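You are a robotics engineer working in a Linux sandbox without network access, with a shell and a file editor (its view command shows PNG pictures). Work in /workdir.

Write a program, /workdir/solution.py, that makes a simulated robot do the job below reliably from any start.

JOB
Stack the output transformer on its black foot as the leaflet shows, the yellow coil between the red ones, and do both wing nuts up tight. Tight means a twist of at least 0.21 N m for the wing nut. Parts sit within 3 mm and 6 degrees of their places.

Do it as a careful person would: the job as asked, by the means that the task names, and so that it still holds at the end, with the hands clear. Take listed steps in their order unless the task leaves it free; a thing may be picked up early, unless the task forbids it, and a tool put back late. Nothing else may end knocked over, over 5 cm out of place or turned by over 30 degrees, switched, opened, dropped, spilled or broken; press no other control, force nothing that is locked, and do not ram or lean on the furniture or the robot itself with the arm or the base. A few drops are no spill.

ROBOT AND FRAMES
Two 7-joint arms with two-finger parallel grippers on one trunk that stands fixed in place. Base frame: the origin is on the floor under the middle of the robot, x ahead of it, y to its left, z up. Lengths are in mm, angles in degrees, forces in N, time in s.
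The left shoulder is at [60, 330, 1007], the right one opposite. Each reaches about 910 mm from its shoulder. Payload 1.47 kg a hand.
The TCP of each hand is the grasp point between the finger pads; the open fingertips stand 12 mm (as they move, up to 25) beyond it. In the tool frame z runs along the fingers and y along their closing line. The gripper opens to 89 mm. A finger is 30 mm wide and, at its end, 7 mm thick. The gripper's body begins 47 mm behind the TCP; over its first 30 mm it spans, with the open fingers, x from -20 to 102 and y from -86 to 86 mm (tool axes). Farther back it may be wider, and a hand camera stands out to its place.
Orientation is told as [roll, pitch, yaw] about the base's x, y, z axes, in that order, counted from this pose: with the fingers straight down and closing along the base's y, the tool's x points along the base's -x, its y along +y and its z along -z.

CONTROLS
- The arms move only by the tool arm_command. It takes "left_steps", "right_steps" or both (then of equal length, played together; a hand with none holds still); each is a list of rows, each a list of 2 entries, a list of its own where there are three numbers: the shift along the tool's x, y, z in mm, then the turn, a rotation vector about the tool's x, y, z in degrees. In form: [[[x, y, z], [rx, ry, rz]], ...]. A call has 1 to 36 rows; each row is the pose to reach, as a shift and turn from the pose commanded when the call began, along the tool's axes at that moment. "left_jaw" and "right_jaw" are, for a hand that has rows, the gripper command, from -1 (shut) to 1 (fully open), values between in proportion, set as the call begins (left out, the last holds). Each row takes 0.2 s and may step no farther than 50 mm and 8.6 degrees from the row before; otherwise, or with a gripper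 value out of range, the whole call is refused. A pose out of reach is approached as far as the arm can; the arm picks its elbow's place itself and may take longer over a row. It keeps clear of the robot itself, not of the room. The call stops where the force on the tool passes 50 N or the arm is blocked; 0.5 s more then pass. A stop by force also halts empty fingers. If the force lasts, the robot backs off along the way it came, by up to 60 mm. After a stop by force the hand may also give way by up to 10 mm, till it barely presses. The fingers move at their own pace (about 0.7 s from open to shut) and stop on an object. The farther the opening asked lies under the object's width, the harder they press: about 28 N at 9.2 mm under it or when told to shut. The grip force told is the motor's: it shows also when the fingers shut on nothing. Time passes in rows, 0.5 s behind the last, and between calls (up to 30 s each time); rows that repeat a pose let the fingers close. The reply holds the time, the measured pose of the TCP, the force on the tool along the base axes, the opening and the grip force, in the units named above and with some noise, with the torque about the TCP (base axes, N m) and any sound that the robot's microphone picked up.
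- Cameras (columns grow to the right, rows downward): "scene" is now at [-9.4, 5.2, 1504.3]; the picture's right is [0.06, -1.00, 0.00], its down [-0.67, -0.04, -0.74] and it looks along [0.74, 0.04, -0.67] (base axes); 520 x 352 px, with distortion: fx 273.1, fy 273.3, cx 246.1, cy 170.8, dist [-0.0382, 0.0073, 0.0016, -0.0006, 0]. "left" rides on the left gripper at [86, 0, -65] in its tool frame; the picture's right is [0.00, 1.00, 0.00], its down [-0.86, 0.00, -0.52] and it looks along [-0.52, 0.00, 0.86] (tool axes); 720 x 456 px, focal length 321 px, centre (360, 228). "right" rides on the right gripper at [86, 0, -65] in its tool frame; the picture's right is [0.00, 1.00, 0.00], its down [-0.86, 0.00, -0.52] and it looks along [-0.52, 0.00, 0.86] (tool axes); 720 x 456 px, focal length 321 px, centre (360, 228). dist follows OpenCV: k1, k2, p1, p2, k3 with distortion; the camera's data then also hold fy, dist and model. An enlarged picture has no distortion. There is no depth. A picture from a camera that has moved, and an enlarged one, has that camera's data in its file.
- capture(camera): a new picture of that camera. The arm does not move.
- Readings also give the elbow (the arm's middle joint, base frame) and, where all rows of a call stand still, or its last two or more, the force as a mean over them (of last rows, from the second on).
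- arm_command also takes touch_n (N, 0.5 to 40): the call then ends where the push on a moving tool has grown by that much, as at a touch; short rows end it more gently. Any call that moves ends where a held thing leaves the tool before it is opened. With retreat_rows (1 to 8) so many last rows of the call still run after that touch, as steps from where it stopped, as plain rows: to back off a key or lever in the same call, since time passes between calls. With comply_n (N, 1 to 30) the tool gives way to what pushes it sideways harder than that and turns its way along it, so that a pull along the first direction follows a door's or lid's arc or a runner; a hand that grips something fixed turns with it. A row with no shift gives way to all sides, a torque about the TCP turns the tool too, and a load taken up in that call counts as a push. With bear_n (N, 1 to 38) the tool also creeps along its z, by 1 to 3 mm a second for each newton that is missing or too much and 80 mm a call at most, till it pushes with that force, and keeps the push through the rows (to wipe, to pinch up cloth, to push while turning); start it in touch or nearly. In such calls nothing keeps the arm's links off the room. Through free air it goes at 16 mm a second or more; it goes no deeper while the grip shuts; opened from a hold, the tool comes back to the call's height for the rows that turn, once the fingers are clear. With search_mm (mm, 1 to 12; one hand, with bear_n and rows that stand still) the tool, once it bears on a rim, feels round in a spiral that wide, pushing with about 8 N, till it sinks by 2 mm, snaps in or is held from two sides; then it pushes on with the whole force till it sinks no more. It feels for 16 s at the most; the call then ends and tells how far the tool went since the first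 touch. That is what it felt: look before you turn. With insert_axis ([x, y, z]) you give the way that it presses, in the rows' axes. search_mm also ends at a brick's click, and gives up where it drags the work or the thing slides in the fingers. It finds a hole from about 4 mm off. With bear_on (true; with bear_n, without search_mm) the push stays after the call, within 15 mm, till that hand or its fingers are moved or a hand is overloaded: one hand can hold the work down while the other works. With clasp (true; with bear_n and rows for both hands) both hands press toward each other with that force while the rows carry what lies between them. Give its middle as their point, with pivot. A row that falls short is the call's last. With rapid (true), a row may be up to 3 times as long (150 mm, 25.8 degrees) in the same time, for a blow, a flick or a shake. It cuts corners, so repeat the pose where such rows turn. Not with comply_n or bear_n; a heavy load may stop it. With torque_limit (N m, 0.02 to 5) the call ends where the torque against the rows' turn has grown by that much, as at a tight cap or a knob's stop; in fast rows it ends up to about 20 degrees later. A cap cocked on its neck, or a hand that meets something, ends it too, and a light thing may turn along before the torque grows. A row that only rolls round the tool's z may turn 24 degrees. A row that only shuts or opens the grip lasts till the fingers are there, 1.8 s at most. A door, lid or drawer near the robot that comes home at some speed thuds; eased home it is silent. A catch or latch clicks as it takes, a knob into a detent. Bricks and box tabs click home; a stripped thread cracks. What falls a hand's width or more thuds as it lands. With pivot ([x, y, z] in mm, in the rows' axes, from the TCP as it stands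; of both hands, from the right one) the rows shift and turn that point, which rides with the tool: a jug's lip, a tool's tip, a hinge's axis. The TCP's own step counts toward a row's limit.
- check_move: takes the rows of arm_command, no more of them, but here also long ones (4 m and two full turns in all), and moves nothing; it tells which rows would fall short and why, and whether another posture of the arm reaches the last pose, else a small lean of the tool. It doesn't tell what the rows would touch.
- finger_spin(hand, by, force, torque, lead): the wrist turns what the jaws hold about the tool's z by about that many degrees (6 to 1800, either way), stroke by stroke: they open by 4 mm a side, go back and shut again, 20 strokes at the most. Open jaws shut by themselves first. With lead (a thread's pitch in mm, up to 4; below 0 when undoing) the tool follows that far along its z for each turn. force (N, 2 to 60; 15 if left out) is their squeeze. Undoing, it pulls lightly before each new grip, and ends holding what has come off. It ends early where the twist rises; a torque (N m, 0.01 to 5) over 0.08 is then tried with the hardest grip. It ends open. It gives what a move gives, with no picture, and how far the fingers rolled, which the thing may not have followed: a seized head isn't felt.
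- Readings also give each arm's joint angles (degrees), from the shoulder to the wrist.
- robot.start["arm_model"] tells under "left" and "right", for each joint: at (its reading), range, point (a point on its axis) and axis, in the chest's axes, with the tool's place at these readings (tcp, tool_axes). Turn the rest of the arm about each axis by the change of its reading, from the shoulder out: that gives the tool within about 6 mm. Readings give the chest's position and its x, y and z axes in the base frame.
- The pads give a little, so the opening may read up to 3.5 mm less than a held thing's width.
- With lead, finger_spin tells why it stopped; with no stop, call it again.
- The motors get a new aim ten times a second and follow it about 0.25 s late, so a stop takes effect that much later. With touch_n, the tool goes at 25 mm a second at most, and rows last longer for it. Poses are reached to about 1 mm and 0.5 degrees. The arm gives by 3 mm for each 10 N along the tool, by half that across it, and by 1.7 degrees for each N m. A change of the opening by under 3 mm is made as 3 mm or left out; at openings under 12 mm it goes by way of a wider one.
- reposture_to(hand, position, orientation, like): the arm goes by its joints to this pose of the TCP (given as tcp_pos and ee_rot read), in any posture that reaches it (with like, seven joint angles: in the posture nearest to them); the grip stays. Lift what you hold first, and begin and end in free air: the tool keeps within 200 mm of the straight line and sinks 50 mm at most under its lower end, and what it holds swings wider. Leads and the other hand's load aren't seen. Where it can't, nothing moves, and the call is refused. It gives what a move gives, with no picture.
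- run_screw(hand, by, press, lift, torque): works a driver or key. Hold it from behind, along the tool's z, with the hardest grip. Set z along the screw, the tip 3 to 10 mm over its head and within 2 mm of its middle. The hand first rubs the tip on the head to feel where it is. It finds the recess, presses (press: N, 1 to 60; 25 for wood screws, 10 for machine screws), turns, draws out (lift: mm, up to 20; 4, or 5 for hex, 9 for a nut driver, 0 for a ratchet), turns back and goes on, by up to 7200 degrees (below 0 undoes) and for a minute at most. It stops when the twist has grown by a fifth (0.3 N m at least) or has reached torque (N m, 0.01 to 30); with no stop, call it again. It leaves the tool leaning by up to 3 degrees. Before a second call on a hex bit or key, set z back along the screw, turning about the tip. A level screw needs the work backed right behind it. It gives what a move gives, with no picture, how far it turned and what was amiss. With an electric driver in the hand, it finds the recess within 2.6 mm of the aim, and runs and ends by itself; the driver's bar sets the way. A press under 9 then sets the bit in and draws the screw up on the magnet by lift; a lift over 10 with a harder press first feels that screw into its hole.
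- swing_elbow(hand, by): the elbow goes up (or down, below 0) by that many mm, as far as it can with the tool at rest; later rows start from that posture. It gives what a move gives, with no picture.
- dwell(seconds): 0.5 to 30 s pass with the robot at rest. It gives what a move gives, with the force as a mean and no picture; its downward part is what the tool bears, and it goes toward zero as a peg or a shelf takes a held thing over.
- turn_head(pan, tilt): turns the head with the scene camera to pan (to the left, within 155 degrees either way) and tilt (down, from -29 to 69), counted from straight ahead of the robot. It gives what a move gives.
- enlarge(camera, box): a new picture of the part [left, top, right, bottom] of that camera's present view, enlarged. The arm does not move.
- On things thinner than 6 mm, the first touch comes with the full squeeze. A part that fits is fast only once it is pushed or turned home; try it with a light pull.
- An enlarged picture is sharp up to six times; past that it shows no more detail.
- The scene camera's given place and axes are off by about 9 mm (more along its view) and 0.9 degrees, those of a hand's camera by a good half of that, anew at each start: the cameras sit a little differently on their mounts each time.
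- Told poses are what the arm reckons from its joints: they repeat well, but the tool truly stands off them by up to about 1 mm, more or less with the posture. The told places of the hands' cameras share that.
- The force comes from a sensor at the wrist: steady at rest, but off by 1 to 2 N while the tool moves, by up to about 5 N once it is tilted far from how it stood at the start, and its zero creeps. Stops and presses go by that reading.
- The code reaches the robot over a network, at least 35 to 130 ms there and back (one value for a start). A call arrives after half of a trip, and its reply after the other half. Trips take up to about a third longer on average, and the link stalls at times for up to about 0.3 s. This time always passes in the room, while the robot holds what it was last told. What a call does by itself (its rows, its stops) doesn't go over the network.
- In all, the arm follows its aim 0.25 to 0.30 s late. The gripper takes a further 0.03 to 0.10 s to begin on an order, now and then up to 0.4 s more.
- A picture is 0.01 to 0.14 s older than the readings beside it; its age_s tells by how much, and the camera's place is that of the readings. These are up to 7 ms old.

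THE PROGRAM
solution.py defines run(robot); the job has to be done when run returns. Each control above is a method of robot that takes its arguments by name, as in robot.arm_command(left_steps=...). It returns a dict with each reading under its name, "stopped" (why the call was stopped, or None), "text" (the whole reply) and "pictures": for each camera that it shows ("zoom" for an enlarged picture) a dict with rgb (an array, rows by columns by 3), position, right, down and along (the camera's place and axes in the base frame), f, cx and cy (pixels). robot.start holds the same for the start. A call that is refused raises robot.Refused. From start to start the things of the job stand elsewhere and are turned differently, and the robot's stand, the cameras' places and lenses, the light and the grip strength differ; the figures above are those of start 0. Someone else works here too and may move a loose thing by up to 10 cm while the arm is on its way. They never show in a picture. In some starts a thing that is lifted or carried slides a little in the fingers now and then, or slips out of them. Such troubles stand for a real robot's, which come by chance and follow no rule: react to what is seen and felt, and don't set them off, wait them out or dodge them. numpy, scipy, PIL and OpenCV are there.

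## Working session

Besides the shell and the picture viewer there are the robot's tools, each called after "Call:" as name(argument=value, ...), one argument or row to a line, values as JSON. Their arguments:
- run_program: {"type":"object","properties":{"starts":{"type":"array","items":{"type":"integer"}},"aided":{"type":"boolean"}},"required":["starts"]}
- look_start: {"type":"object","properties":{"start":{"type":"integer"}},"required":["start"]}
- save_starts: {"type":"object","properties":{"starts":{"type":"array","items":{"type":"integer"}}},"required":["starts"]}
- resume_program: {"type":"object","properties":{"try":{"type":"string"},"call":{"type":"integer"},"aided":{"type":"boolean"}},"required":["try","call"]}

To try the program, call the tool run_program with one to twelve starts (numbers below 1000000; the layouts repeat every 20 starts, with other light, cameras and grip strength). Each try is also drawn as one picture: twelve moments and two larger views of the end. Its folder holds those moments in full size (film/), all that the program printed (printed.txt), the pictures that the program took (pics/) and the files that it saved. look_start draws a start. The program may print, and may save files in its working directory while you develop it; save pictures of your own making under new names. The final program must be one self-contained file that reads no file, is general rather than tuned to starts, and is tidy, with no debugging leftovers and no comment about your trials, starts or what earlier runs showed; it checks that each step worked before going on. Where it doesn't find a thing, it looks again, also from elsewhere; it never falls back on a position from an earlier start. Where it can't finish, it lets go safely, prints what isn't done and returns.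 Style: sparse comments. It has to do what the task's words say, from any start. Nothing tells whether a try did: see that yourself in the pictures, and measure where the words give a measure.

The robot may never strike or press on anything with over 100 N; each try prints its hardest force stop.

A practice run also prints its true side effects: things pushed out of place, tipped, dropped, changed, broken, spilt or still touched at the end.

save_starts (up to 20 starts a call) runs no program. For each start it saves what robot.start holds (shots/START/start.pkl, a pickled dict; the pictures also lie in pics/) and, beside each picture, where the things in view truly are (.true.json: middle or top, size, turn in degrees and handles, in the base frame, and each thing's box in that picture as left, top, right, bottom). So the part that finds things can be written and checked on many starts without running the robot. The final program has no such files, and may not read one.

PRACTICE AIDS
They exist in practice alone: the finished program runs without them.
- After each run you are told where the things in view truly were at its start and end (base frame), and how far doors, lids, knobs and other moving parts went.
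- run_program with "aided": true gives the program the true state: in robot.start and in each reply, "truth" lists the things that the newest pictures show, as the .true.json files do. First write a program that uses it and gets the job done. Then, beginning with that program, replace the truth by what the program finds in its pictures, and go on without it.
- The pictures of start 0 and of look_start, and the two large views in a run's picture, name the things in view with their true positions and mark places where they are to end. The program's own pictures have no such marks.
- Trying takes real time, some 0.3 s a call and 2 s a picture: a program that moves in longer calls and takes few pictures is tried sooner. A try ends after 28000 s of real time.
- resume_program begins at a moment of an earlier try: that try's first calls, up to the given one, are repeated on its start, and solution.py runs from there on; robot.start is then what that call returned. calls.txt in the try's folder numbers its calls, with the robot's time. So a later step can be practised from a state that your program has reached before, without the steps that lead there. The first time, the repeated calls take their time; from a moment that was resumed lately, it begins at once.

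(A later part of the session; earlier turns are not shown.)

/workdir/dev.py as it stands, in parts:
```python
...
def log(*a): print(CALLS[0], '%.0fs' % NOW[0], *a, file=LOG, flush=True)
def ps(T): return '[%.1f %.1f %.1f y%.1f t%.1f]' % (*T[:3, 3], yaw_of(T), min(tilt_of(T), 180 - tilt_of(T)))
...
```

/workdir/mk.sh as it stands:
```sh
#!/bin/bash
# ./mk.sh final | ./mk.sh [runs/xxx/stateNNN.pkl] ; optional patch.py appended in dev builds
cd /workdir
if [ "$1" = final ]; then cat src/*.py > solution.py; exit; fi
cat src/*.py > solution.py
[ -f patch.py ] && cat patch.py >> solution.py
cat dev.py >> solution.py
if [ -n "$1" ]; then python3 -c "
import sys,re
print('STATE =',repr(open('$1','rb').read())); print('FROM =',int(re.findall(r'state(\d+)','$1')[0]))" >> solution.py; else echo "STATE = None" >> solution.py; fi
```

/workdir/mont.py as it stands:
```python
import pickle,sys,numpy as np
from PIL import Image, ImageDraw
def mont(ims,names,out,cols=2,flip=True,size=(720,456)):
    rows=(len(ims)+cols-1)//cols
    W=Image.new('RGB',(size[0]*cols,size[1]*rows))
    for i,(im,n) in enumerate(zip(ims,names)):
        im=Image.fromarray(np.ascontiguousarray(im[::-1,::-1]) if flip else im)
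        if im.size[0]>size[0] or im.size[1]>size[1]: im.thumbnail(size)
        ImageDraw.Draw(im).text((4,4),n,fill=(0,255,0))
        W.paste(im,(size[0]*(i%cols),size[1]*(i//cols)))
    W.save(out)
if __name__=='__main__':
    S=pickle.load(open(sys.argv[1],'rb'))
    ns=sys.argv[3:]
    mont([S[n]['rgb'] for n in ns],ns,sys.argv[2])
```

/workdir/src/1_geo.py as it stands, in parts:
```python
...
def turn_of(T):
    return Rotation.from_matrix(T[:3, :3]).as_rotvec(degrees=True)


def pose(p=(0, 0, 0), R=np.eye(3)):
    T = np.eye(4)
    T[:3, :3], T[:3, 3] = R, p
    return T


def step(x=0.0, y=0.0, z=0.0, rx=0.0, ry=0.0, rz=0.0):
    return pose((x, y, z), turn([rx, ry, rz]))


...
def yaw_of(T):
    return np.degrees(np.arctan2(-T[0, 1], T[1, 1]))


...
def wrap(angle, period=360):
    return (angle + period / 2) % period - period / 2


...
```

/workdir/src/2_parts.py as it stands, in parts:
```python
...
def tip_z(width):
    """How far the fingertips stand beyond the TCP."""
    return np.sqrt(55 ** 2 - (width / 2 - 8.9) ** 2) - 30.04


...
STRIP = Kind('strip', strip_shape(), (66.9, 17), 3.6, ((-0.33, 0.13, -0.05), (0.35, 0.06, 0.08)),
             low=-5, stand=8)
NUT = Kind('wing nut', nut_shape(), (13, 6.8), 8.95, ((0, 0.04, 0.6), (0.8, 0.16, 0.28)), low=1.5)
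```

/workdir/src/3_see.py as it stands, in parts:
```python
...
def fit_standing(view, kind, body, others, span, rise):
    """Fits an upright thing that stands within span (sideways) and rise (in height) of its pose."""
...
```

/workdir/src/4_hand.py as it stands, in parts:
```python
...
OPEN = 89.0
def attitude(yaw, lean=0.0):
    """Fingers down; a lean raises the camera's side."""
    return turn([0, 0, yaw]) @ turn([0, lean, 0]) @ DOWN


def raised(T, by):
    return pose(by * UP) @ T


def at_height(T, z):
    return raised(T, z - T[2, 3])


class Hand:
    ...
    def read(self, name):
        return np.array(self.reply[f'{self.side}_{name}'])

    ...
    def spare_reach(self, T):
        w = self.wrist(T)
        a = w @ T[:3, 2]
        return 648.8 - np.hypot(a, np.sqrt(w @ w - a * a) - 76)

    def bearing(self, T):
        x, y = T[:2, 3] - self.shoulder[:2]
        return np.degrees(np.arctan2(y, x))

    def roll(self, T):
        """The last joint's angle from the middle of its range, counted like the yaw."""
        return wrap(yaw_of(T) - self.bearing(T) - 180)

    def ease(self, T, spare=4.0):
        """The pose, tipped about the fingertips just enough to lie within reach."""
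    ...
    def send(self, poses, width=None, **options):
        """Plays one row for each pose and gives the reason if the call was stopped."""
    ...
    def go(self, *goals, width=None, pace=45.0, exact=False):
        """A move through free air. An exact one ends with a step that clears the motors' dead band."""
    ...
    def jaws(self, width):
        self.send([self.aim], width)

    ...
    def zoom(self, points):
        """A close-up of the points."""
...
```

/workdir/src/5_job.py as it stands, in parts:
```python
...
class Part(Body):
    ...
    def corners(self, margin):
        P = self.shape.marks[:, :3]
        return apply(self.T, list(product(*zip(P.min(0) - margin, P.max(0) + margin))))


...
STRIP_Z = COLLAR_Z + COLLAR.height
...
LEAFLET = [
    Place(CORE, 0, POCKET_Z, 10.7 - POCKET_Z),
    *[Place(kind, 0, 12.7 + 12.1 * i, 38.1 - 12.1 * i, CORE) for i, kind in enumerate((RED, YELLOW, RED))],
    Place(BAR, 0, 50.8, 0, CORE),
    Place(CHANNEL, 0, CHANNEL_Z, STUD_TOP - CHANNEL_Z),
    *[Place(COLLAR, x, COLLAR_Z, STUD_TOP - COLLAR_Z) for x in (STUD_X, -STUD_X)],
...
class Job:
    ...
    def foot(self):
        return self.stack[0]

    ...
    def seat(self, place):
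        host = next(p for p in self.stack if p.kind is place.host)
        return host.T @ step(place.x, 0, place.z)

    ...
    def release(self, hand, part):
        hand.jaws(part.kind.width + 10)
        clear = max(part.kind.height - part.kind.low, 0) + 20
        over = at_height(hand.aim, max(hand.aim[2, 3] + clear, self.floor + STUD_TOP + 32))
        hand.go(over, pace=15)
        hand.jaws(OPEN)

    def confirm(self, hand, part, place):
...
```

```bash
cd /workdir; cat src/5_job.py
```

```text
# ---------------------------------------------------------------- the job

class Part(Body):
    def __init__(self, kind, T):
        super().__init__(kind.shape, T)
        self.kind = kind

    def corners(self, margin):
        P = self.shape.marks[:, :3]
        return apply(self.T, list(product(*zip(P.min(0) - margin, P.max(0) + margin))))


class Place:
    """Where a part goes: x and z in its host's frame, and over what depth it is guided there."""

    def __init__(self, kind, x, z, depth, host=FOOT):
        self.kind, self.x, self.z, self.depth, self.host = kind, x, z, depth, host
        self.over_studs = host is FOOT and kind is not CORE


CHANNEL_Z = POCKET_Z + 50.8 + 12.7 + 2.0 - CHANNEL.height
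COLLAR_Z = CHANNEL_Z + CHANNEL.height
STRIP_Z = COLLAR_Z + COLLAR.height
THREAD_Z = STUD_TOP - 9.0
LEAFLET = [
    Place(CORE, 0, POCKET_Z, 10.7 - POCKET_Z),
    *[Place(kind, 0, 12.7 + 12.1 * i, 38.1 - 12.1 * i, CORE) for i, kind in enumerate((RED, YELLOW, RED))],
    Place(BAR, 0, 50.8, 0, CORE),
    Place(CHANNEL, 0, CHANNEL_Z, STUD_TOP - CHANNEL_Z),
    *[Place(COLLAR, x, COLLAR_Z, STUD_TOP - COLLAR_Z) for x in (STUD_X, -STUD_X)],
    Place(STRIP, 0, STRIP_Z, STUD_TOP - STRIP_Z),
    *[Place(NUT, x, THREAD_Z, STUD_TOP - THREAD_Z) for x in (STUD_X, -STUD_X)],
]
LOOSE = (CORE, RED, YELLOW, BAR, CHANNEL, COLLAR, STRIP, NUT)
SURE = 0.55


class Job:
    def __init__(self, robot):
        self.robot = robot
        self.hands = [Hand(robot, side) for side in ('left', 'right')]
        self.board = self.active = self.measured_by = None
        self.stack, self.loose, self.done = [], [], 0

    @property
    def foot(self):
        return self.stack[0]

    @property
    def floor(self):
        return self.board[2, 3]

    @property
    def things(self):
        return self.stack + self.loose

    # ---- looking round

    def lookout(self, hand, along=0.0, ahead=0.0):
        T = self.board @ step(hand.sign * (200 + along), 25 - ahead, 240)
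        return pose(T[:3, 3], attitude(yaw_of(self.board) + 90, 22))

    def prepare(self):
        for hand in self.hands:
            ready = hand.shoulder + (460, -80 * hand.sign, np.clip(hand.aim[2, 3] - hand.shoulder[2], 15, 95))
            hand.go(pose(ready, hand.aim[:3, :3]), width=OPEN)
        for head in (None, (0, 45), (25, 40), (-25, 40), (0, 30), (0, 58)):
            if head:
                self.robot.turn_head(pan=head[0], tilt=head[1])
            self.board = find_board(self.robot.capture(camera='scene')['pictures']['scene'])
            if self.board is not None:
                break
        else:
            raise Trouble('the board was not found')
        for hand in self.hands:
            hand.reposture(hand.ease(self.lookout(hand)))
            for along, ahead in ((0, 0), (-60, 40), (40, -30), (-100, -30)):
                hand.go(self.lookout(hand, along, ahead))
                if hand.calibrate() and self.survey(hand):
                    break
            else:
                raise Trouble('the foot was not found')

    def survey(self, hand):
        view = hand.shoot()
        if not self.stack:
            board = fit_board(view, self.board)
            if board is None:
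                return False
            for _, T in spot(view, FOOT, board, 2):
                foot = Part(FOOT, T)
                fit_standing(view, FOOT, foot, (), 12, 3)
                if fit_standing(hand.zoom(foot.corners(5)), FOOT, foot, (), 6, 6) > 0.45:
                    foot.T = step(*foot.T[:3, 3], rz=yaw_of(board) + wrap(yaw_of(foot.T) - yaw_of(board), 180))
                    self.stack, self.board = [foot], at_height(board, foot.T[2, 3])
                    break
            else:
                return False
        for kind in LOOSE:
            self.gather(view, kind)
        return True

    def gather(self, view, kind, hand=None):
        """Notes the loose parts of a kind that a picture shows; a hand checks them close up."""
        for likeness, T in spot(view, kind, self.board):
            part = Part(kind, T)
            share = fit_standing(view, kind, part, self.stack, 5 if kind.small else 12, 3 * (kind.stand > 0))
            if hand and share > 0.3 and not self.on_foot(part):
                share = fit_standing(hand.zoom(part.corners(8)), kind, part, self.stack, 5, kind.stand)
            part.share = share + likeness / 2
            rivals = [p for p in self.loose if norm(p.T[:2, 3] - part.T[:2, 3]) < min(p.kind.half) + min(kind.half)]
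            if kind is BAR and any(p.kind is CORE for p in rivals):
                continue
            if share > SURE and not self.on_foot(part) and all(p.share < part.share for p in rivals):
                self.loose = [p for p in self.loose if p not in rivals] + [part]

    def on_foot(self, part):
        return (abs(apply(inv(self.foot.T), part.T[:3, 3])[:2]) < (70, 20)).all()

    def find(self, kind, near=None):
        """A loose part of the kind; if none is known, the hands look for it from several places."""
        near = self.foot.T if near is None else near
        hands = sorted(self.hands, key=lambda h: norm(h.shoulder - near[:3, 3]))
        stations = [(h, *s) for s in ((0, 0), (90, -70), (-90, 70), (90, 70), (-160, -70)) for h in hands]
        while True:
            known = [p for p in self.loose if p.kind is kind]
            if known:
                return max(known, key=lambda p: p.share)
            if not stations:
                raise Trouble(f'no {kind.name} was found')
            hand, along, ahead = stations.pop(0)
            self.cross(hand, self.lookout(hand, along, ahead))
            self.gather(hand.shoot(), kind, hand)

    # ---- getting about

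    def park(self, hand):
        T = self.board @ step(hand.sign * 320, 120, 230)
        self.cross(hand, pose(T[:3, 3], attitude(hand.bearing(T) + 180 + hand.roll(hand.aim) / 2)))

    def cross(self, hand, goal, width=OPEN):
        """Takes an empty hand over the studs to the goal, with the other one out of its way."""
        if hand is not self.active:
            other, = [h for h in self.hands if h is not hand]
            if abs(apply(inv(self.board), other.aim[:3, 3])[0]) < 300:
                self.active = other
                self.park(other)
            self.active = hand
        high = self.floor + STUD_TOP + 50
        over = [at_height(T, high) for T in (hand.aim, goal) if T[2, 3] < high]
        if hand.aim[2, 3] < high and hand.width < width - 3:
            hand.go(over.pop(0))
        hand.go(*over, goal, width=width)

    def seat(self, place):
        host = next(p for p in self.stack if p.kind is place.host)
        return host.T @ step(place.x, 0, place.z)

    def grip(self, part, yaw, lean):
        """The tool's pose for taking a part, turned by yaw from the part's own frame."""
        kind, T = part.kind, level(part.T)
        low = max(kind.low, min(self.floor - T[2, 3], 0) + 1.2) + 12 * np.sin(np.radians(abs(lean)))
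        middle = (max(low, 0) + kind.height) / 2
        R = attitude(yaw, lean)
        return T @ pose(middle * UP - R[:, 2] * (tip_z(kind.width) - (middle - low) / -R[2, 2]), R)

    def plan(self, part, place):
        """The hand, grip and turn at the seat that serve with the least lean."""
        options = []
        turns = range(0, 360, part.kind.symmetry)
        for hand, yaw, seat_yaw in product(self.hands, turns, range(0, 360, 30 if part.kind.small else 180)):
            for lean in range(0, 22):
                take = self.grip(part, yaw, lean)
                put = self.seat(place) @ step(rz=seat_yaw - yaw) @ inv(level(part.T)) @ take
                if hand.spare_reach(raised(put, place.depth + 10)) >= 8:
                    tipped = norm(turn_of(inv(take) @ hand.ease(raised(take, 8))))
                    rolls = abs(hand.roll(take)), abs(hand.roll(put))
                    if tipped < 3.5 and max(rolls) < 160:
                        options.append((lean + tipped + sum(rolls) / 100, hand, yaw, lean, seat_yaw))
                    break
        return min(options, key=lambda o: o[0])[1:] if options else None

    # ---- taking and placing

    def measure_stack(self, view, others=()):
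        self.refit_foot([(view, self.foot)], {}, others, 0.5)

    def refit_foot(self, sights, priors, others, sd):
        foot, before = self.foot, self.foot.T
        others = self.stack + list(others)
        if sd > 1:
            snap([sights[0][0]], foot, others, lattice(spread(4, 1), spread(4, 1), spread(3, 1)), 0.8)
        refine(sights, {foot: (level(before), [sd, sd, sd / 2, 0.01, 0.01, sd]), **priors}, others)
        for part in self.stack[1:]:
            part.T = foot.T @ inv(before) @ part.T

    def take_bearings(self, hand):
        """Each arm errs in its own way, so the one that is to work measures the foot for itself."""
        above = apply(self.foot.T, (0, 30, STUD_TOP + 50))
        self.cross(hand, pose(above, attitude(yaw_of(self.foot.T) + 90, 10)))
        view = hand.zoom(self.foot.corners(5))
        self.refit_foot([(view, self.foot)] + hand.finger_sights, {hand.lens: LENS_PRIOR}, (), 3)
        rise = self.foot.T[2, 3] - self.floor
        self.board, self.measured_by = raised(self.board, rise), hand
        for part in self.loose:
            part.T = raised(part.T, rise)

    def take(self, hand, part, yaw, lean):
        """Looks again from just above, grips the part and tells if it was still there."""
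        kind = part.kind
        opening = kind.width + 14
        above = kind.height - max(kind.low, -5) + 4
        self.cross(hand, raised(self.grip(part, yaw, lean), above + 22))
        for _ in range(3):
            before = part.T
            if fit_standing(hand.zoom(part.corners(9)), kind, part, self.things, 7, 3 * (kind.stand > 0)) < SURE:
                return False
            part.T = part.T @ step(rz=wrap(yaw_of(before) - yaw_of(part.T)) - wrap(yaw_of(before) - yaw_of(part.T), kind.symmetry))
            moved = step_of(inv(before) @ part.T)
            if norm(moved[:3]) < 6 and abs(moved[5]) < 15:
                break
            hand.go(raised(self.grip(part, yaw, lean), above + 22))
        take = self.grip(part, yaw, lean)
        hand.go(raised(take, above), width=opening, exact=True)
        if hand.lower(take, lambda left: left < 3, 6):
            raise Trouble(f'the fingers met something at the {kind.name}')
        hand.jaws(0)
        if not -4 < hand.width - kind.width < 2:
            raise Trouble(f'the {kind.name} was not gripped')
        self.loose.remove(part)
        part.T = level(part.T) @ step(rz=yaw)
        part.held = inv(hand.tool) @ part.T
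        return True

    def carry(self, hand, part, hover):
        """Low along the front of the foot, then up and in between or over the studs."""
        start = hand.aim
        low = self.floor + 32 - part.held[2, 3] * start[2, 2]
        clearance = np.hypot(*part.kind.half) + 35
        x, y, _ = apply(inv(self.foot.T), start[:3, 3])
        front = max(clearance, 75)
        if abs(x) < STUD_X + clearance and y < front - 20:
            low = max(hover[2, 3], low + STUD_TOP - 20)
        corner = apply(self.foot.T, (x, front, 0))
        stage = pose(hover[:3, 3] + front * self.foot.T[:3, 1], hover[:3, :3])
        hand.go(raised(start, 6), pace=3)
        hand.go(at_height(start, low), at_height(pose(corner, start[:3, :3]), low),
                at_height(stage, low), stage, hover, pace=32, exact=True)

    def sight_held(self, hand, part, place):
        """Measures the held part and what it goes on in the same picture."""
        part.T = hand.tool @ part.held
        host = next(p for p in self.stack if p.kind is place.host)
        entry = self.seat(place) @ step(z=place.depth)
        points = np.vstack([part.corners(5), Part(part.kind, raised(entry, -12)).corners(3)])
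        view = hand.zoom(points)
        if fit_held(view, part.kind, part, self.stack) < 0.4:
            raise Trouble(f'the {part.kind.name} was not seen in the hand')
        part.held = inv(view.tool) @ part.T
        if host is self.foot:
            self.measure_stack(view, [part])
        else:
            refine([(view, host)], {host: (host.T, [0.5, 0.5, 0.2, 0.1, 0.1, 0.5])}, self.stack + [part])

    def seated_tool(self, part, place, seat_yaw):
        return self.seat(place) @ step(rz=seat_yaw) @ inv(part.held)

    def insert(self, hand, part, place, seat_yaw):
        kind = part.kind
        gap = place.depth + (14 if kind.small else 9)
        self.carry(hand, part, raised(self.seated_tool(part, place, seat_yaw), gap))
        for attempt in range(4):
            for _ in range(3):
                self.sight_held(hand, part, place)
                goal = self.seated_tool(part, place, seat_yaw)
                off = step_of(inv(raised(goal, gap)) @ hand.tool)
                if norm(off[:3]) < 3 and norm(off[3:]) < 3:
                    break
                hand.go(raised(goal, gap), exact=True)
            over = hand.ease(raised(goal, place.depth + 3))
            hand.go(over, exact=True)
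            hand.lower(raised(goal, -3), lambda left: left < 7 or left > place.depth - 1)
            short = hand.tool[2, 3] - goal[2, 3]
            if short > 2.5 and attempt and place.depth:
                hand.send([hand.aim] * 5, bear_n=6, search_mm=3, insert_axis=(-hand.aim[2, :3]).tolist())
                short = hand.tool[2, 3] - goal[2, 3]
            if short < 2.5:
                part.T = hand.tool @ part.held
                return
            hand.go(raised(hand.aim, gap - short), pace=5)
        raise Trouble(f'the {kind.name} does not go in')

    def release(self, hand, part):
        hand.jaws(part.kind.width + 10)
        clear = max(part.kind.height - part.kind.low, 0) + 20
        over = at_height(hand.aim, max(hand.aim[2, 3] + clear, self.floor + STUD_TOP + 32))
        hand.go(over, pace=15)
        hand.jaws(OPEN)

    def confirm(self, hand, part, place):
        seat = self.seat(place)
        view = hand.zoom(np.vstack([part.corners(8), apply(self.foot.T, [(place.x, 0, STUD_TOP + 5)])]))
        part.T = step(*seat[:3, 3], rz=yaw_of(part.T))
        self.stack.append(part)
        share = refine([(view, part)], {part: (part.T, [2, 2, 1, 0.3, 0.3, 0.01 if part.kind is COLLAR else 3])}, self.stack)
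        if place.host is FOOT:
            self.measure_stack(view)
        elif share > 0.8 and part.kind.hole:
            core = self.stack[1]
            known = at_height(core.T, part.T[2, 3] - place.z)
            refine([(view, core)], {core: (known, [1, 1, 0.05, 0.02, 0.02, 1])}, self.stack)
        off = step_of(inv(self.seat(place)) @ part.T)
        if share < 0.4 or norm(off[:3]) > 2.5:
            self.stack.pop()
            raise Trouble(f'the {part.kind.name} does not sit in its place')

    def do_up(self, hand, nut, place):
        raise Trouble('nut')

    def build(self, place):
        near = None
        for _ in range(4):
            part = self.find(place.kind, near)
            plan = self.plan(part, place)
            if plan is None:
                raise Trouble(f'the {place.kind.name} is out of reach')
            hand, yaw, lean, seat_yaw = plan
            if hand is not self.measured_by:
                self.take_bearings(hand)
            if self.take(hand, part, yaw, lean):
                self.insert(hand, part, place, seat_yaw)
                if place.kind is NUT:
                    self.do_up(hand, part, place)
                    return
                self.release(hand, part)
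                self.confirm(hand, part, place)
                return
            self.loose.remove(part)
            near = part.T
        raise Trouble(f'the {place.kind.name} was not taken')

    def work(self):
        if not self.stack:
            self.prepare()
        while self.done < len(LEAFLET):
            self.build(LEAFLET[self.done])
            self.done += 1


def run(robot):
    job = Job(robot)
    try:
        job.work()
    except Trouble as trouble:
        print('Not done:', trouble)
```

```bash
cd /workdir; ls runs | tail -30; tail -32 runs/013_start1/log.txt | cut -c1-260; cat ov.py sm.py lib.py
```

```text
002_start0
003_start0
004_start0
005_start0
006_start0
007_start0
008_start100
008_start101
008_start103
008_start104
008_start106
008_start109
008_start110
008_start113
008_start115
008_start116
008_start118
008_start119
009_start0
010_start0
011_start0
012_start0
013_start1
013_start2
013_start3
013_start4
148 274s    > r 4 {'touch_n': 6} [780.4, -260.4, 782.7] [0.8, 0.3, -90.0] F [-0.2, -0.2, -0.1] Tz 0.01 w 48.4 
149 275s    > r 1 {'right_jaw': -1.0} [780.4, -260.3, 782.7] [0.8, 0.3, -90.0] F [0.0, -0.2, 0.0] Tz 0.0 w 34.1 
150 277s    > r 3  [780.7, -260.2, 789.6] [0.7, 0.3, -90.0] F [-0.1, -0.2, -0.5] Tz 0.01 w 34.1 
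151 282s    > r 24  [696.6, -49.8, 888.1] [0.9, 0.4, -89.7] F [-0.2, -0.1, -0.2] Tz 0.0 w 34.1 
152 282s      fit strip [697.5 -49.6 869.7 y-89.7 t0.1] 0.77 z152
152 282s      fit strip [697.5 -49.1 870.0 y-89.7 t0.1] 0.80 z152
152 282s      fit foot [696.9 -49.7 757.3 y90.2 t0.0] 0.00 z152
152 282s   held [  0.43  -0.09 -18.07  -0.85  -0.39   0.1 ]
153 284s    > r 4  [695.8, -50.2, 881.1] [0.9, 0.4, -90.0] F [-0.3, 0.1, 0.0] Tz 0.01 w 34.1 
154 287s    > r 14 {'touch_n': 5.0} [696.1, -49.6, 859.7] [0.9, 0.3, -90.0] F [-0.2, -0.3, 1.0] Tz 0.01 w 34.1 stopped in row 14 (right hand): the force on the tool changed by as much as was asked; the commanded pose now lies on the row's line, as far along as
155 288s    > r 1 {'right_jaw': -0.01} [696.1, -49.6, 859.6] [0.9, 0.3, -90.0] F [-0.3, -0.3, 0.4] Tz 0.01 w 43.6 
156 290s    > r 3  [696.0, -50.1, 892.6] [0.9, 0.3, -90.0] F [-0.1, -0.5, -0.4] Tz 0.01 w 43.6 
157 291s    > r 1 {'right_jaw': 1.0} [696.0, -50.1, 892.4] [0.9, 0.3, -90.0] F [-0.1, -0.3, 0.1] Tz 0.0 w 88.4 
158 291s      fit strip [696.9 -49.6 841.5 y-90.0 t0.0] 0.56 z158
158 291s      fit foot [696.4 -49.6 757.2 y90.0 t0.0] 0.94 z158
158 291s   seat off [  0.12  -0.01   0.79   0.04  -0.05 179.89]
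158 291s BUILD 9 wing nut 
158 291s   plan right (0, 4, 120)
159 295s    > r 18 {'right_jaw': 1.0} [689.2, -410.1, 817.0] [-0.1, 3.7, 160.3] F [-0.3, -0.3, -0.1] Tz 0.01 w 88.4 
160 295s      fit wing nut [691.8 -409.9 757.3 y159.0 t0.0] 0.89 z160
161 297s    > r 4 {'right_jaw': -0.38} [690.5, -410.1, 795.6] [-0.3, 4.0, 159.2] F [-0.3, -0.6, -0.1] Tz 0.01 w 27.6 
162 298s    > r 3 {'touch_n': 6} [689.5, -410.1, 783.5] [-0.3, 4.0, 159.2] F [-0.1, -0.1, 0.2] Tz 0.01 w 27.6 
163 299s    > r 1 {'right_jaw': -1.0} [689.5, -410.1, 783.4] [-0.3, 3.9, 159.2] F [-0.1, 0.0, 0.2] Tz 0.01 w 13.7 
164 300s    > r 3  [690.1, -410.0, 790.5] [-0.3, 4.0, 159.2] F [-0.3, -0.2, -0.1] Tz 0.0 w 13.7 
165 306s    > r 26  [694.5, 2.3, 900.9] [-0.5, 4.1, -150.0] F [-0.3, -0.3, -0.2] Tz 0.01 w 13.7 
166 306s      fit wing nut [696.6 3.4 874.8 y-148.8 t0.4] 0.83 z166
166 306s      fit wing nut [691.4 0.5 872.4 y-150.6 t22.2] 0.59 z166
166 306s      fit foot [696.6 -49.8 757.2 y89.8 t0.0] 0.57 z166
166 306s   held [  0.44   0.06 -25.94   0.04  -3.82   1.26]
167 308s    > r 4  [694.4, 2.9, 889.6] [0.0, 3.9, -151.5] F [-0.6, -0.3, 0.0] Tz 0.01 w 13.7 
168 310s    > r 10 {'touch_n': 5.0} [694.7, 3.3, 877.7] [0.0, 3.9, -151.5] F [-0.1, 0.2, 0.2] Tz 0.02 w 13.7 stopped in row 9 (right hand): the force on the tool changed by as much as was asked; the commanded pose now lies on the row's line, as far along as th
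168 310s TROUBLE in build nut
from lib import *
import sys
K={k.name:k for k in LOOSE+(FOOT,)}
def load(run,n):
    for m,d,fits in pickle.load(open(run+'/fits.pkl','rb')):
        if m==n:
            rgb=cv2.imread(run+'/z%03d.png'%n)[...,::-1].copy(); T=d['told']
            v=View(dict(rgb=rgb,f=d['f'],cx=d['centre'][0],cy=d['centre'][1],position=T[:3,3],right=T[:3,0],down=T[:3,1],along=T[:3,2]),Body(None,d['lens']),d.get('w',None))
            if d.get('w') is None:
                ls=[l for l in open(run+'/log.txt') if ' > ' in l and int(l.split()[0])<n]; v.fingers=[Body(finger_bulk(float(ls[-1].split(' w ')[1].split()[0])),v.tool)]
            return v,[(Part(K[k],T),q,[Part(K[a],b) for a,b in o if a in K]) for k,T,q,o in fits if k in K]
if __name__=='__main__':
    run=glob.glob('runs/'+sys.argv[1]+'*')[0]; ims=[]
    for n in sys.argv[2:]:
        v,fits=load(run,int(n)); im=(255*(v.rgb/255.)**.7).astype('u1'); last={p.kind.name:(p,q,o) for p,q,o in fits}
        for (p,q,o),col in zip(last.values(),((0,255,0),(255,0,255),(0,255,255))): draw(v,p,o,im,col)
        ims.append(im)
    mont(ims,sys.argv[2:],'pics/m.png')
import sys,glob,re
for d in sorted(glob.glob('runs/'+sys.argv[1]+'*')):
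    L=open(d+'/log.txt').read().split('\n'); o=[]
    for l in L:
        w=l.split()
        if 'BUILD' in l: o.append('|'+w[3]+w[4][:3]+'@'+w[0]+(' '+' '.join(w[5:]) if w[3]=='0' else ''))
        elif 'TROUBLE' in l and ' in build' not in l: o.append('T@'+w[0]+':'+' '.join(w[5:])[:60])
        elif 'search_mm' in l: o.append('SEARCH@'+w[0])
        elif 'touch_n' in l and "'touch_n': 5" in l: o.append('v')
        elif ' NOTE ' in l: o.append(' '.join(w[3:]))
        elif 'Error' in l: o.append(l[:100])
    print(d[5:],' '.join(o),L[-2].split()[1] if len(L)>1 and len(L[-2].split())>1 else '')
import glob,pickle
for _f in sorted(glob.glob('/workdir/src/*.py')): exec(compile(open(_f).read(),_f,'exec'))
np.set_printoptions(precision=2,suppress=True,linewidth=200)
from mont import mont
def draw(view,body,others=(),im=None,col=(0,255,0)):
    im=(255*(view.rgb/255.)**.7).astype('u1') if im is None else im
    P,D=view.visible(body,others)
    if len(P)==0: return im
    uv=view.project(apply(body.T,P))[0]; t=unit(view.project(apply(body.T,P+.1*D))[0]-uv)
    for p,d in zip(uv-.5,t): cv2.line(im,tuple(((p-2*d)*16).round().astype(int)),tuple(((p+2*d)*16).round().astype(int)),col,1,cv2.LINE_AA,4)
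    return im
```

```bash
cd /workdir; cat > patch.py <<'EOF'

def work(self):
    hand = self.hands[1]; hand.aim = hand.tool
    place = LEAFLET[9]
    nut = Part(NUT, step(*self.seat(place)[:3, 3], rz=-150))
    self.release(hand, nut)
    self.confirm(hand, nut, place)
    bottom = self.foot.T[2, 3] + STRIP_Z + STRIP.height
    def tool(roll, up=0):
        T = at_height(self.seat(place), bottom + 3 + tip_z(NUT.width) + up)
        T = pose(T[:3, 3], attitude(hand.bearing(T) + 180))
        return hand.ease(T, 4.2) @ step(rz=-roll)
    r0 = wrap(hand.roll(nut.T) - 20, 180) + 20
    log('r0', r0, ps(tool(r0)))
    hand.go(tool(r0, 25), width=40)
    hand.go(tool(r0), pace=10)
    for k in range(16):
        hand.jaws(0)
        n = int((r0 + 90) / 22.5 - 1e-6) + 1
        a = hand.aim
        rows = [a @ step(z=(r0 + 90) * (i + 1) / n / 360, rz=(r0 + 90) * (i + 1) / n) for i in range(n)]
        if k < 9:
            why = hand.send(rows, torque_limit=0.1, **(dict(bear_n=4) if k < 2 else {}))
        else:
            for i in range(30):
                why = hand.send([hand.aim @ step(rz=6)] + [hand.aim @ step(rz=6)] * 2)
                log('tq', hand.read('ft_torque'))
                if abs(hand.read('ft_torque')[2]) > 1.2: return
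        hand.jaws(40)
        if k in (1, 3, 8):
            hand.go(raised(hand.aim, 25)); hand.jaws(OPEN)
            nut.T = step(*nut.T[:2, 3], self.seat(place)[2, 3] - k / 2, rz=yaw_of(hand.aim))
            fit_standing(hand.zoom(nut.corners(8)), NUT, nut, self.stack, 2, 3)
            hand.jaws(40)
        r0 = 90
        a = tool(-90)
        hand.send([tool(r) for r in np.linspace(-90, 90, 9)[1:]] if k not in (1,3,8) else [tool(r, 25) for r in np.linspace(-90, 90, 9)[0:]] + [tool(90, 12), tool(90)])
Job.work = work
EOF
./mk.sh runs/013_start1/state158.pkl
```

```text
(no output)
```

Call:
resume_program(
  try="runs/013_start1",
  call=168,
)

```text
start 1: the program ran to its end; ended at 332 s after 18 calls; force stops 0; side effects: none; picture: runs/014_start1/film.png
truly, at the start (base frame, mm): three-legged iron core middle [756.0, 170.0, 782.0], turned -90.0 degrees; red coil middle [706.0, 305.0, 763.0], turned -90.0 degrees; yellow coil middle [788.0, 305.0, 763.0], turned -90.0 degrees; red coil middle [624.0, 305.0, 763.0], turned -90.0 degrees; iron bar middle [656.0, 170.0, 771.0], turned -90.0 degrees; steel clamp channel middle [711.0, -260.0, 768.0], turned -90.0 degrees; terminal strip middle [781.0, -260.0, 770.0], turned -90.0 degrees; white collar middle [641.0, -230.0, 764.0], turned -90.0 degrees; white collar middle [641.0, -290.0, 764.0], turned -90.0 degrees; wing nut middle [691.0, -410.0, 766.0], turned -20.0 degrees; wing nut middle [771.0, -410.0, 766.0], turned 10.0 degrees; teal t-shirt middle [684.0, 491.0, 789.0], its own corners (two of the hem, then the upper outer ends) [[692.0, 398.0, 748.0], [665.0, 502.0, 747.0], [813.0, 411.0, 757.0], [624.0, 422.0, 746.0]], the middle of its top edge [716.0, 602.0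, 750.0], 12% lying open
truly, at the end (base frame, mm): three-legged iron core middle [695.0, -50.0, 786.0], turned -90.0 degrees; red coil middle [695.0, -50.0, 780.0], turned -89.0 degrees; yellow coil middle [695.0, -50.0, 792.0], turned -90.0 degrees; red coil middle [695.0, -51.0, 804.0], turned -90.0 degrees; iron bar middle [695.0, -50.0, 818.0], turned -89.0 degrees; steel clamp channel middle [696.0, -50.0, 821.0], turned -89.0 degrees; terminal strip middle [695.0, -49.0, 847.0], turned -89.0 degrees; white collar middle [695.0, 4.0, 834.0], turned -59.0 degrees; wing nut middle [695.0, 4.0, 860.0], turned -112.0 degrees; wing nut middle [771.0, -410.0, 766.0], turned 10.0 degrees; transformer foot middle [696.0, -50.0, 808.0], turned -90.0 degrees; transformer board middle [686.0, -50.0, 758.0], turned -90.0 degrees; teal t-shirt middle [684.0, 491.0, 789.0], its own corners (two of the hem, then the upper outer ends) [[692.0, 398.0, 748.0], [665.0, 502.0, 747.0], [813.0, 411.0, 757.0], [624.0, 422.0, 746.0]], the middle of its top edge [716.0, 602.0, 750.0], 12% lying open; leaflet middle [1071.0, -125.0, 878.0], turned -102.0 degrees
^^^^^^^^^^^^^^^^^^^^^^^^^^^^^^^^^^^^^^^^^^^^^^^^^^^^^^^^^^^^^^^^^^^^^^^^^^^^^^^^^^^^^^^^^^^^^^^
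  File "solution.py", line 651, in send
    self.reply = self.robot.arm_command(**call)
                 ~~~~~~~~~~~~~~~~~~~~~~^^^^^^^^
  File "solution.py", line 1142, in f
    r = getattr(s.r, n)(**k); CALLS[0] += 1; NOW[0] = r.get('time_s', NOW[0])
           ~~~~~~~~~~~~^^
Refused: row 1 steps farther than a row can; nothing moved
```

```bash
cd /workdir; cut -c1-330 runs/014_start1/log.txt
```

```text
159 311s    > r 1 {'right_jaw': -0.47} [694.8, 3.3, 877.6] [0.0, 3.9, -151.5] F [-0.4, -0.1, 0.0] Tz 0.01 w 23.7 
160 312s    > r 2  [694.8, 3.3, 904.5] [-0.1, 3.9, -151.4] F [-0.2, 0.0, -0.4] Tz 0.0 w 23.7 
161 314s    > r 1 {'right_jaw': 1.0} [695.3, 2.1, 905.1] [0.0, 4.0, -151.5] F [-0.5, -0.1, 0.1] Tz 0.0 w 88.4 
162 314s      fit wing nut [696.7 4.0 851.3 y-149.9 t0.1] 0.90 z162
162 314s      fit foot [696.4 -49.6 757.2 y90.0 t0.0] 0.00 z162
162 314s   seat off [ -0.33  -0.28   0.1   -0.    -0.06 120.08]
162 314s r0 2.3996016494517676 [695.8 4.0 872.2 y-149.9 t1.8]
163 315s    > r 1 {'right_jaw': -0.1} [694.1, 2.8, 896.8] [-0.1, 2.6, -149.7] F [-0.5, -0.4, 0.1] Tz 0.01 w 39.6 
164 316s    > r 3  [694.5, 3.3, 872.7] [0.1, 1.9, -149.7] F [-0.4, -0.1, 0.0] Tz 0.01 w 39.6 
165 317s    > r 1 {'right_jaw': -1.0} [694.6, 3.1, 872.4] [0.0, 1.7, -149.7] F [-0.6, -0.4, 0.0] Tz 0.01 w 13.7 
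166 319s    > r 5 {'torque_limit': 0.1, 'bear_n': 4} [694.7, 4.3, 871.8] [-1.8, -0.1, 117.6] F [-0.3, 1.1, 3.3] Tz 0.02 w 13.7 
167 320s    > r 1 {'right_jaw': -0.1} [695.0, 3.2, 868.9] [-1.9, -0.1, 118.1] F [-0.3, 0.3, 2.2] Tz 0.0 w 40.4 
168 323s    > r 8  [690.9, 4.7, 868.2] [1.5, 0.5, -61.9] F [-8.2, 0.4, 1.0] Tz -0.16 w 40.8 
169 325s    > r 1 {'right_jaw': -1.0} [690.0, 3.6, 871.1] [0.8, 0.5, -62.5] F [-11.9, -1.2, 5.7] Tz -0.6 w 30.4 
170 326s    > r 8 {'torque_limit': 0.1, 'bear_n': 4} [694.6, 1.5, 872.2] [0.9, 1.1, -94.3] F [6.1, 1.5, 1.0] Tz -0.05 w 12.7 stopped in row 3 (right hand): the torque grew by the amount asked; the commanded pose is now the measured one
171 328s    > r 1 {'right_jaw': -0.1} [694.8, 1.5, 872.1] [0.9, 1.1, -94.0] F [-0.1, -0.1, -0.1] Tz 0.0 w 39.6 
172 329s    > r 1  [691.7, 2.2, 895.5] [1.4, 1.2, -94.5] F [-0.5, 0.4, 0.4] Tz -0.01 w 39.6 
173 330s    > r 1 {'right_jaw': 1.0} [691.5, 2.2, 895.0] [1.4, 1.2, -94.5] F [-0.4, 0.1, 0.0] Tz 0.0 w 88.8 
174 330s      fit wing nut [696.0 5.3 851.6 y-112.1 t0.0] 0.88 z174
175 332s    > r 1 {'right_jaw': -0.1} [691.5, 2.2, 895.0] [1.4, 1.2, -94.5] F [-0.5, 0.1, 0.2] Tz 0.0 w 39.6 
175 332s Traceback (most recent call last):
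  File "solution.py", line 1191, in run
    try: _run(robot)
         ~~~~^^^^^^^
  File "solution.py", line 1087, in run
    job.work()
    ~~~~~~~~^^
  File "solution.py", line 1126, in work
    hand.send([tool(r) for r in np.linspace(-90, 90, 9)[1:]] if k not in (1,3,8) else [tool(r, 25) for r in np.linspace(-90, 90, 9)[0:]] + [tool(90, 12), tool(90)])
    ~~~~~~~~~^^^^^^^^^^^^^^^^^^^^^^^^^^^^^^^^^^^^^^^^^^^^^^^^^^^^^^^^^^^^^^^^^^^^^^^^^^^^^^^^^^^^^^^^^^^^^^^^^^^^^^^^^^^^^^^^^^^^^^^^^^^^^^^^^^^^^^^^^^^^^^^^^^^^^^^
  File "solution.py", line 651, in send
    self.reply = self.robot.arm_command(**call)
                 ~~~~~~~~~~~~~~~~~~~~~~^^^^^^^^
  File "solution.py", line 1142, in f
    r = getattr(s.r, n)(**k); CALLS[0] += 1; NOW[0] = r.get('time_s', NOW[0])
           ~~~~~~~~~~~~^^
Refused: row 1 steps farther than a row can; nothing moved
```

```bash
cd /workdir; tail -22 runs/014_start1/calls.txt | cut -c1-420; sed -n 1,200p base.py | grep -n "class Kin" -A32
```

```text
164 300.3 s arm_command
165 306.1 s arm_command
166 306.2 s enlarge
167 307.9 s arm_command
168 310.3 s arm_command
169 311.3 s arm_command
170 312.3 s arm_command
171 313.5 s arm_command
172 313.6 s enlarge
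173 315.0 s arm_command
174 316.2 s arm_command
175 317.4 s arm_command
176 319.4 s arm_command
177 320.4 s arm_command
178 323.2 s arm_command
179 324.7 s arm_command
180 325.9 s arm_command
181 327.9 s arm_command
182 328.9 s arm_command
183 330.1 s arm_command
184 330.2 s enlarge
185 331.7 s arm_command
13:class Kin:
14-    def __init__(s,st,side):
15-        m=st['arm_model'][side]; s.sg = 1 if side=='right' else -1
16-        s.C=np.array(st['chest axes']).T; s.c=np.array(st['chest position'])
17-        s.at=np.array(m['at']); s.rng=np.array(m['range']); s.pt=np.array(m['point']); s.ax=np.array(m['axis']); s.ax/=np.linalg.norm(s.ax,axis=1)[:,None]
18-        s.tcp=np.array(m['tcp']); s.R=Rot.from_matrix(np.array(m['tool_axes']).T).as_matrix()
19-        s.sh=s.C@s.pt[0]+s.c
20-    def fk(s,q):
21-        R=s.C.copy(); t=s.c.copy(); P=[];A=[]
22-        Rs=Rot.from_rotvec(s.ax*np.radians(q-s.at)[:,None]).as_matrix()
23-        for i in range(7):
24-            P.append(R@s.pt[i]+t); A.append(R@s.ax[i])
25-            t=t+R@(s.pt[i]-Rs[i]@s.pt[i]); R=R@Rs[i]
26-        return R@s.tcp+t,R@s.R,np.array(P),np.array(A)
27-    def margin(s,p,R):
28-        w=p-246.8*R[:,2]-s.sh; a=w@R[:,2]
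29-        return 648.8-np.hypot(a,np.sqrt(w@w-a*a)-76)
30-    def ik(s,p,R,q=None):
31-        if q is None:
32-            az=np.degrees(np.arctan2(*(p-246.8*R[:,2]-s.sh)[1::-1])); yaw=np.degrees(np.arctan2(-R[0,1],R[1,1]))
33-            q=np.array([s.sg*az,30,0,80,0,70,s.sg*((az-yaw)%360-180)])
34-        q=np.array(q,float)
35-        for it in range(100):
36-            t,Rt,P,A=s.fk(q)
37-            e=np.r_[p-t,200*np.radians(logr(R@Rt.T))]
38-            if np.linalg.norm(e)<.05: break
39-            J=np.vstack([np.cross(A,t-P).T,200*A.T]); J[:,2]*=.2
40-            dq=np.degrees(J.T@np.linalg.solve(J@J.T+25*np.eye(6),e)); dq[2]*=.2
41-            q=np.clip(q+dq/max(1,abs(dq).max()/10),s.rng[:,0],s.rng[:,1])
42-        return q,np.linalg.norm(e)
43-class Arm:
44-    def __init__(s, robot, side):
45-        s.robot, s.side = robot, side
```

```bash
cd /workdir; cat > patch.py <<'EOF'

def work(self):
    hand = self.hands[1]; hand.aim = hand.tool
    place = LEAFLET[9]
    nut = Part(NUT, step(*self.seat(place)[:3, 3], rz=-150))
    def rep(tag, T=None):
        T = hand.aim if T is None else T
        d = hand.tool[:3, 3] - T[:3, 3]
        log(tag, 'aim', ps(T), 'err', d, turn_of(hand.tool @ inv(T)), 'spare %.1f %.1f' % (hand.spare_reach(T), hand.spare_reach(hand.tool)), hand.read('joint angles'))
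    rep('start')
    self.release(hand, nut); rep('rel')
    self.confirm(hand, nut, place)
    log('bias', hand.bias)
    bottom = self.foot.T[2, 3] + STRIP_Z + STRIP.height
    def tool(roll, up=0, spare=4.2):
        T = at_height(self.seat(place), bottom + 3 + tip_z(NUT.width) + up)
        T = pose(T[:3, 3], attitude(hand.bearing(T) + 180))
        return hand.ease(T, spare) @ step(rz=-roll)
    for spare in (4.2, 8, 14):
        hand.go(tool(0, 45, spare)); rep('go')
        hand.go(tool(0, 35, spare)); rep('go')
        for a, b in ((0, 90), (90, -90), (-90, 90), (90, 0)):
            hand.send([tool(r, 35, spare) for r in np.linspace(a, b, 1 + abs(a - b) * 2 // 45)[1:]]); rep('roll')
            hand.jaws(40); rep('jaw')
Job.work = work
EOF
./mk.sh runs/013_start1/state158.pkl
```

```text
(no output)
```

Call:
resume_program(
  try="runs/013_start1",
  call=168,
)

```text
start 1: the program ran to its end; ended at 354 s after 34 calls; force stops 0; side effects: none; picture: runs/015_start1/film.png
truly, at the start (base frame, mm): three-legged iron core middle [756.0, 170.0, 782.0], turned -90.0 degrees; red coil middle [706.0, 305.0, 763.0], turned -90.0 degrees; yellow coil middle [788.0, 305.0, 763.0], turned -90.0 degrees; red coil middle [624.0, 305.0, 763.0], turned -90.0 degrees; iron bar middle [656.0, 170.0, 771.0], turned -90.0 degrees; steel clamp channel middle [711.0, -260.0, 768.0], turned -90.0 degrees; terminal strip middle [781.0, -260.0, 770.0], turned -90.0 degrees; white collar middle [641.0, -230.0, 764.0], turned -90.0 degrees; white collar middle [641.0, -290.0, 764.0], turned -90.0 degrees; wing nut middle [691.0, -410.0, 766.0], turned -20.0 degrees; wing nut middle [771.0, -410.0, 766.0], turned 10.0 degrees; teal t-shirt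 middle [684.0, 491.0, 789.0], its own corners (two of the hem, then the upper outer ends) [[692.0, 398.0, 748.0], [665.0, 502.0, 747.0], [813.0, 411.0, 757.0], [624.0, 422.0, 746.0]], the middle of its top edge [716.0, 602.0, 750.0], 12% lying open
truly, at the end (base frame, mm): three-legged iron core middle [695.0, -51.0, 786.0], turned -90.0 degrees; red coil middle [695.0, -51.0, 780.0], turned -90.0 degrees; yellow coil middle [695.0, -51.0, 792.0], turned -90.0 degrees; red coil middle [695.0, -51.0, 804.0], turned -90.0 degrees; steel clamp channel middle [696.0, -51.0, 821.0], turned -90.0 degrees; terminal strip middle [697.0, -50.0, 847.0], turned -90.0 degrees; wing nut middle [696.0, 4.0, 860.0], turned 29.0 degrees; wing nut middle [771.0, -410.0, 766.0], turned 10.0 degrees; transformer foot middle [696.0, -50.0, 808.0], turned -90.0 degrees; transformer board middle [686.0, -50.0, 758.0], turned -90.0 degrees; teal t-shirt middle [684.0, 491.0, 789.0], its own corners (two of the hem, then the upper outer ends) [[692.0, 398.0, 748.0], [665.0, 502.0, 747.0], [813.0, 411.0, 757.0], [624.0, 422.0, 746.0]], the middle of its top edge [716.0, 602.0, 750.0], 12% lying open; leaflet middle [1071.0, -125.0, 878.0], turned -102.0 degrees
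```

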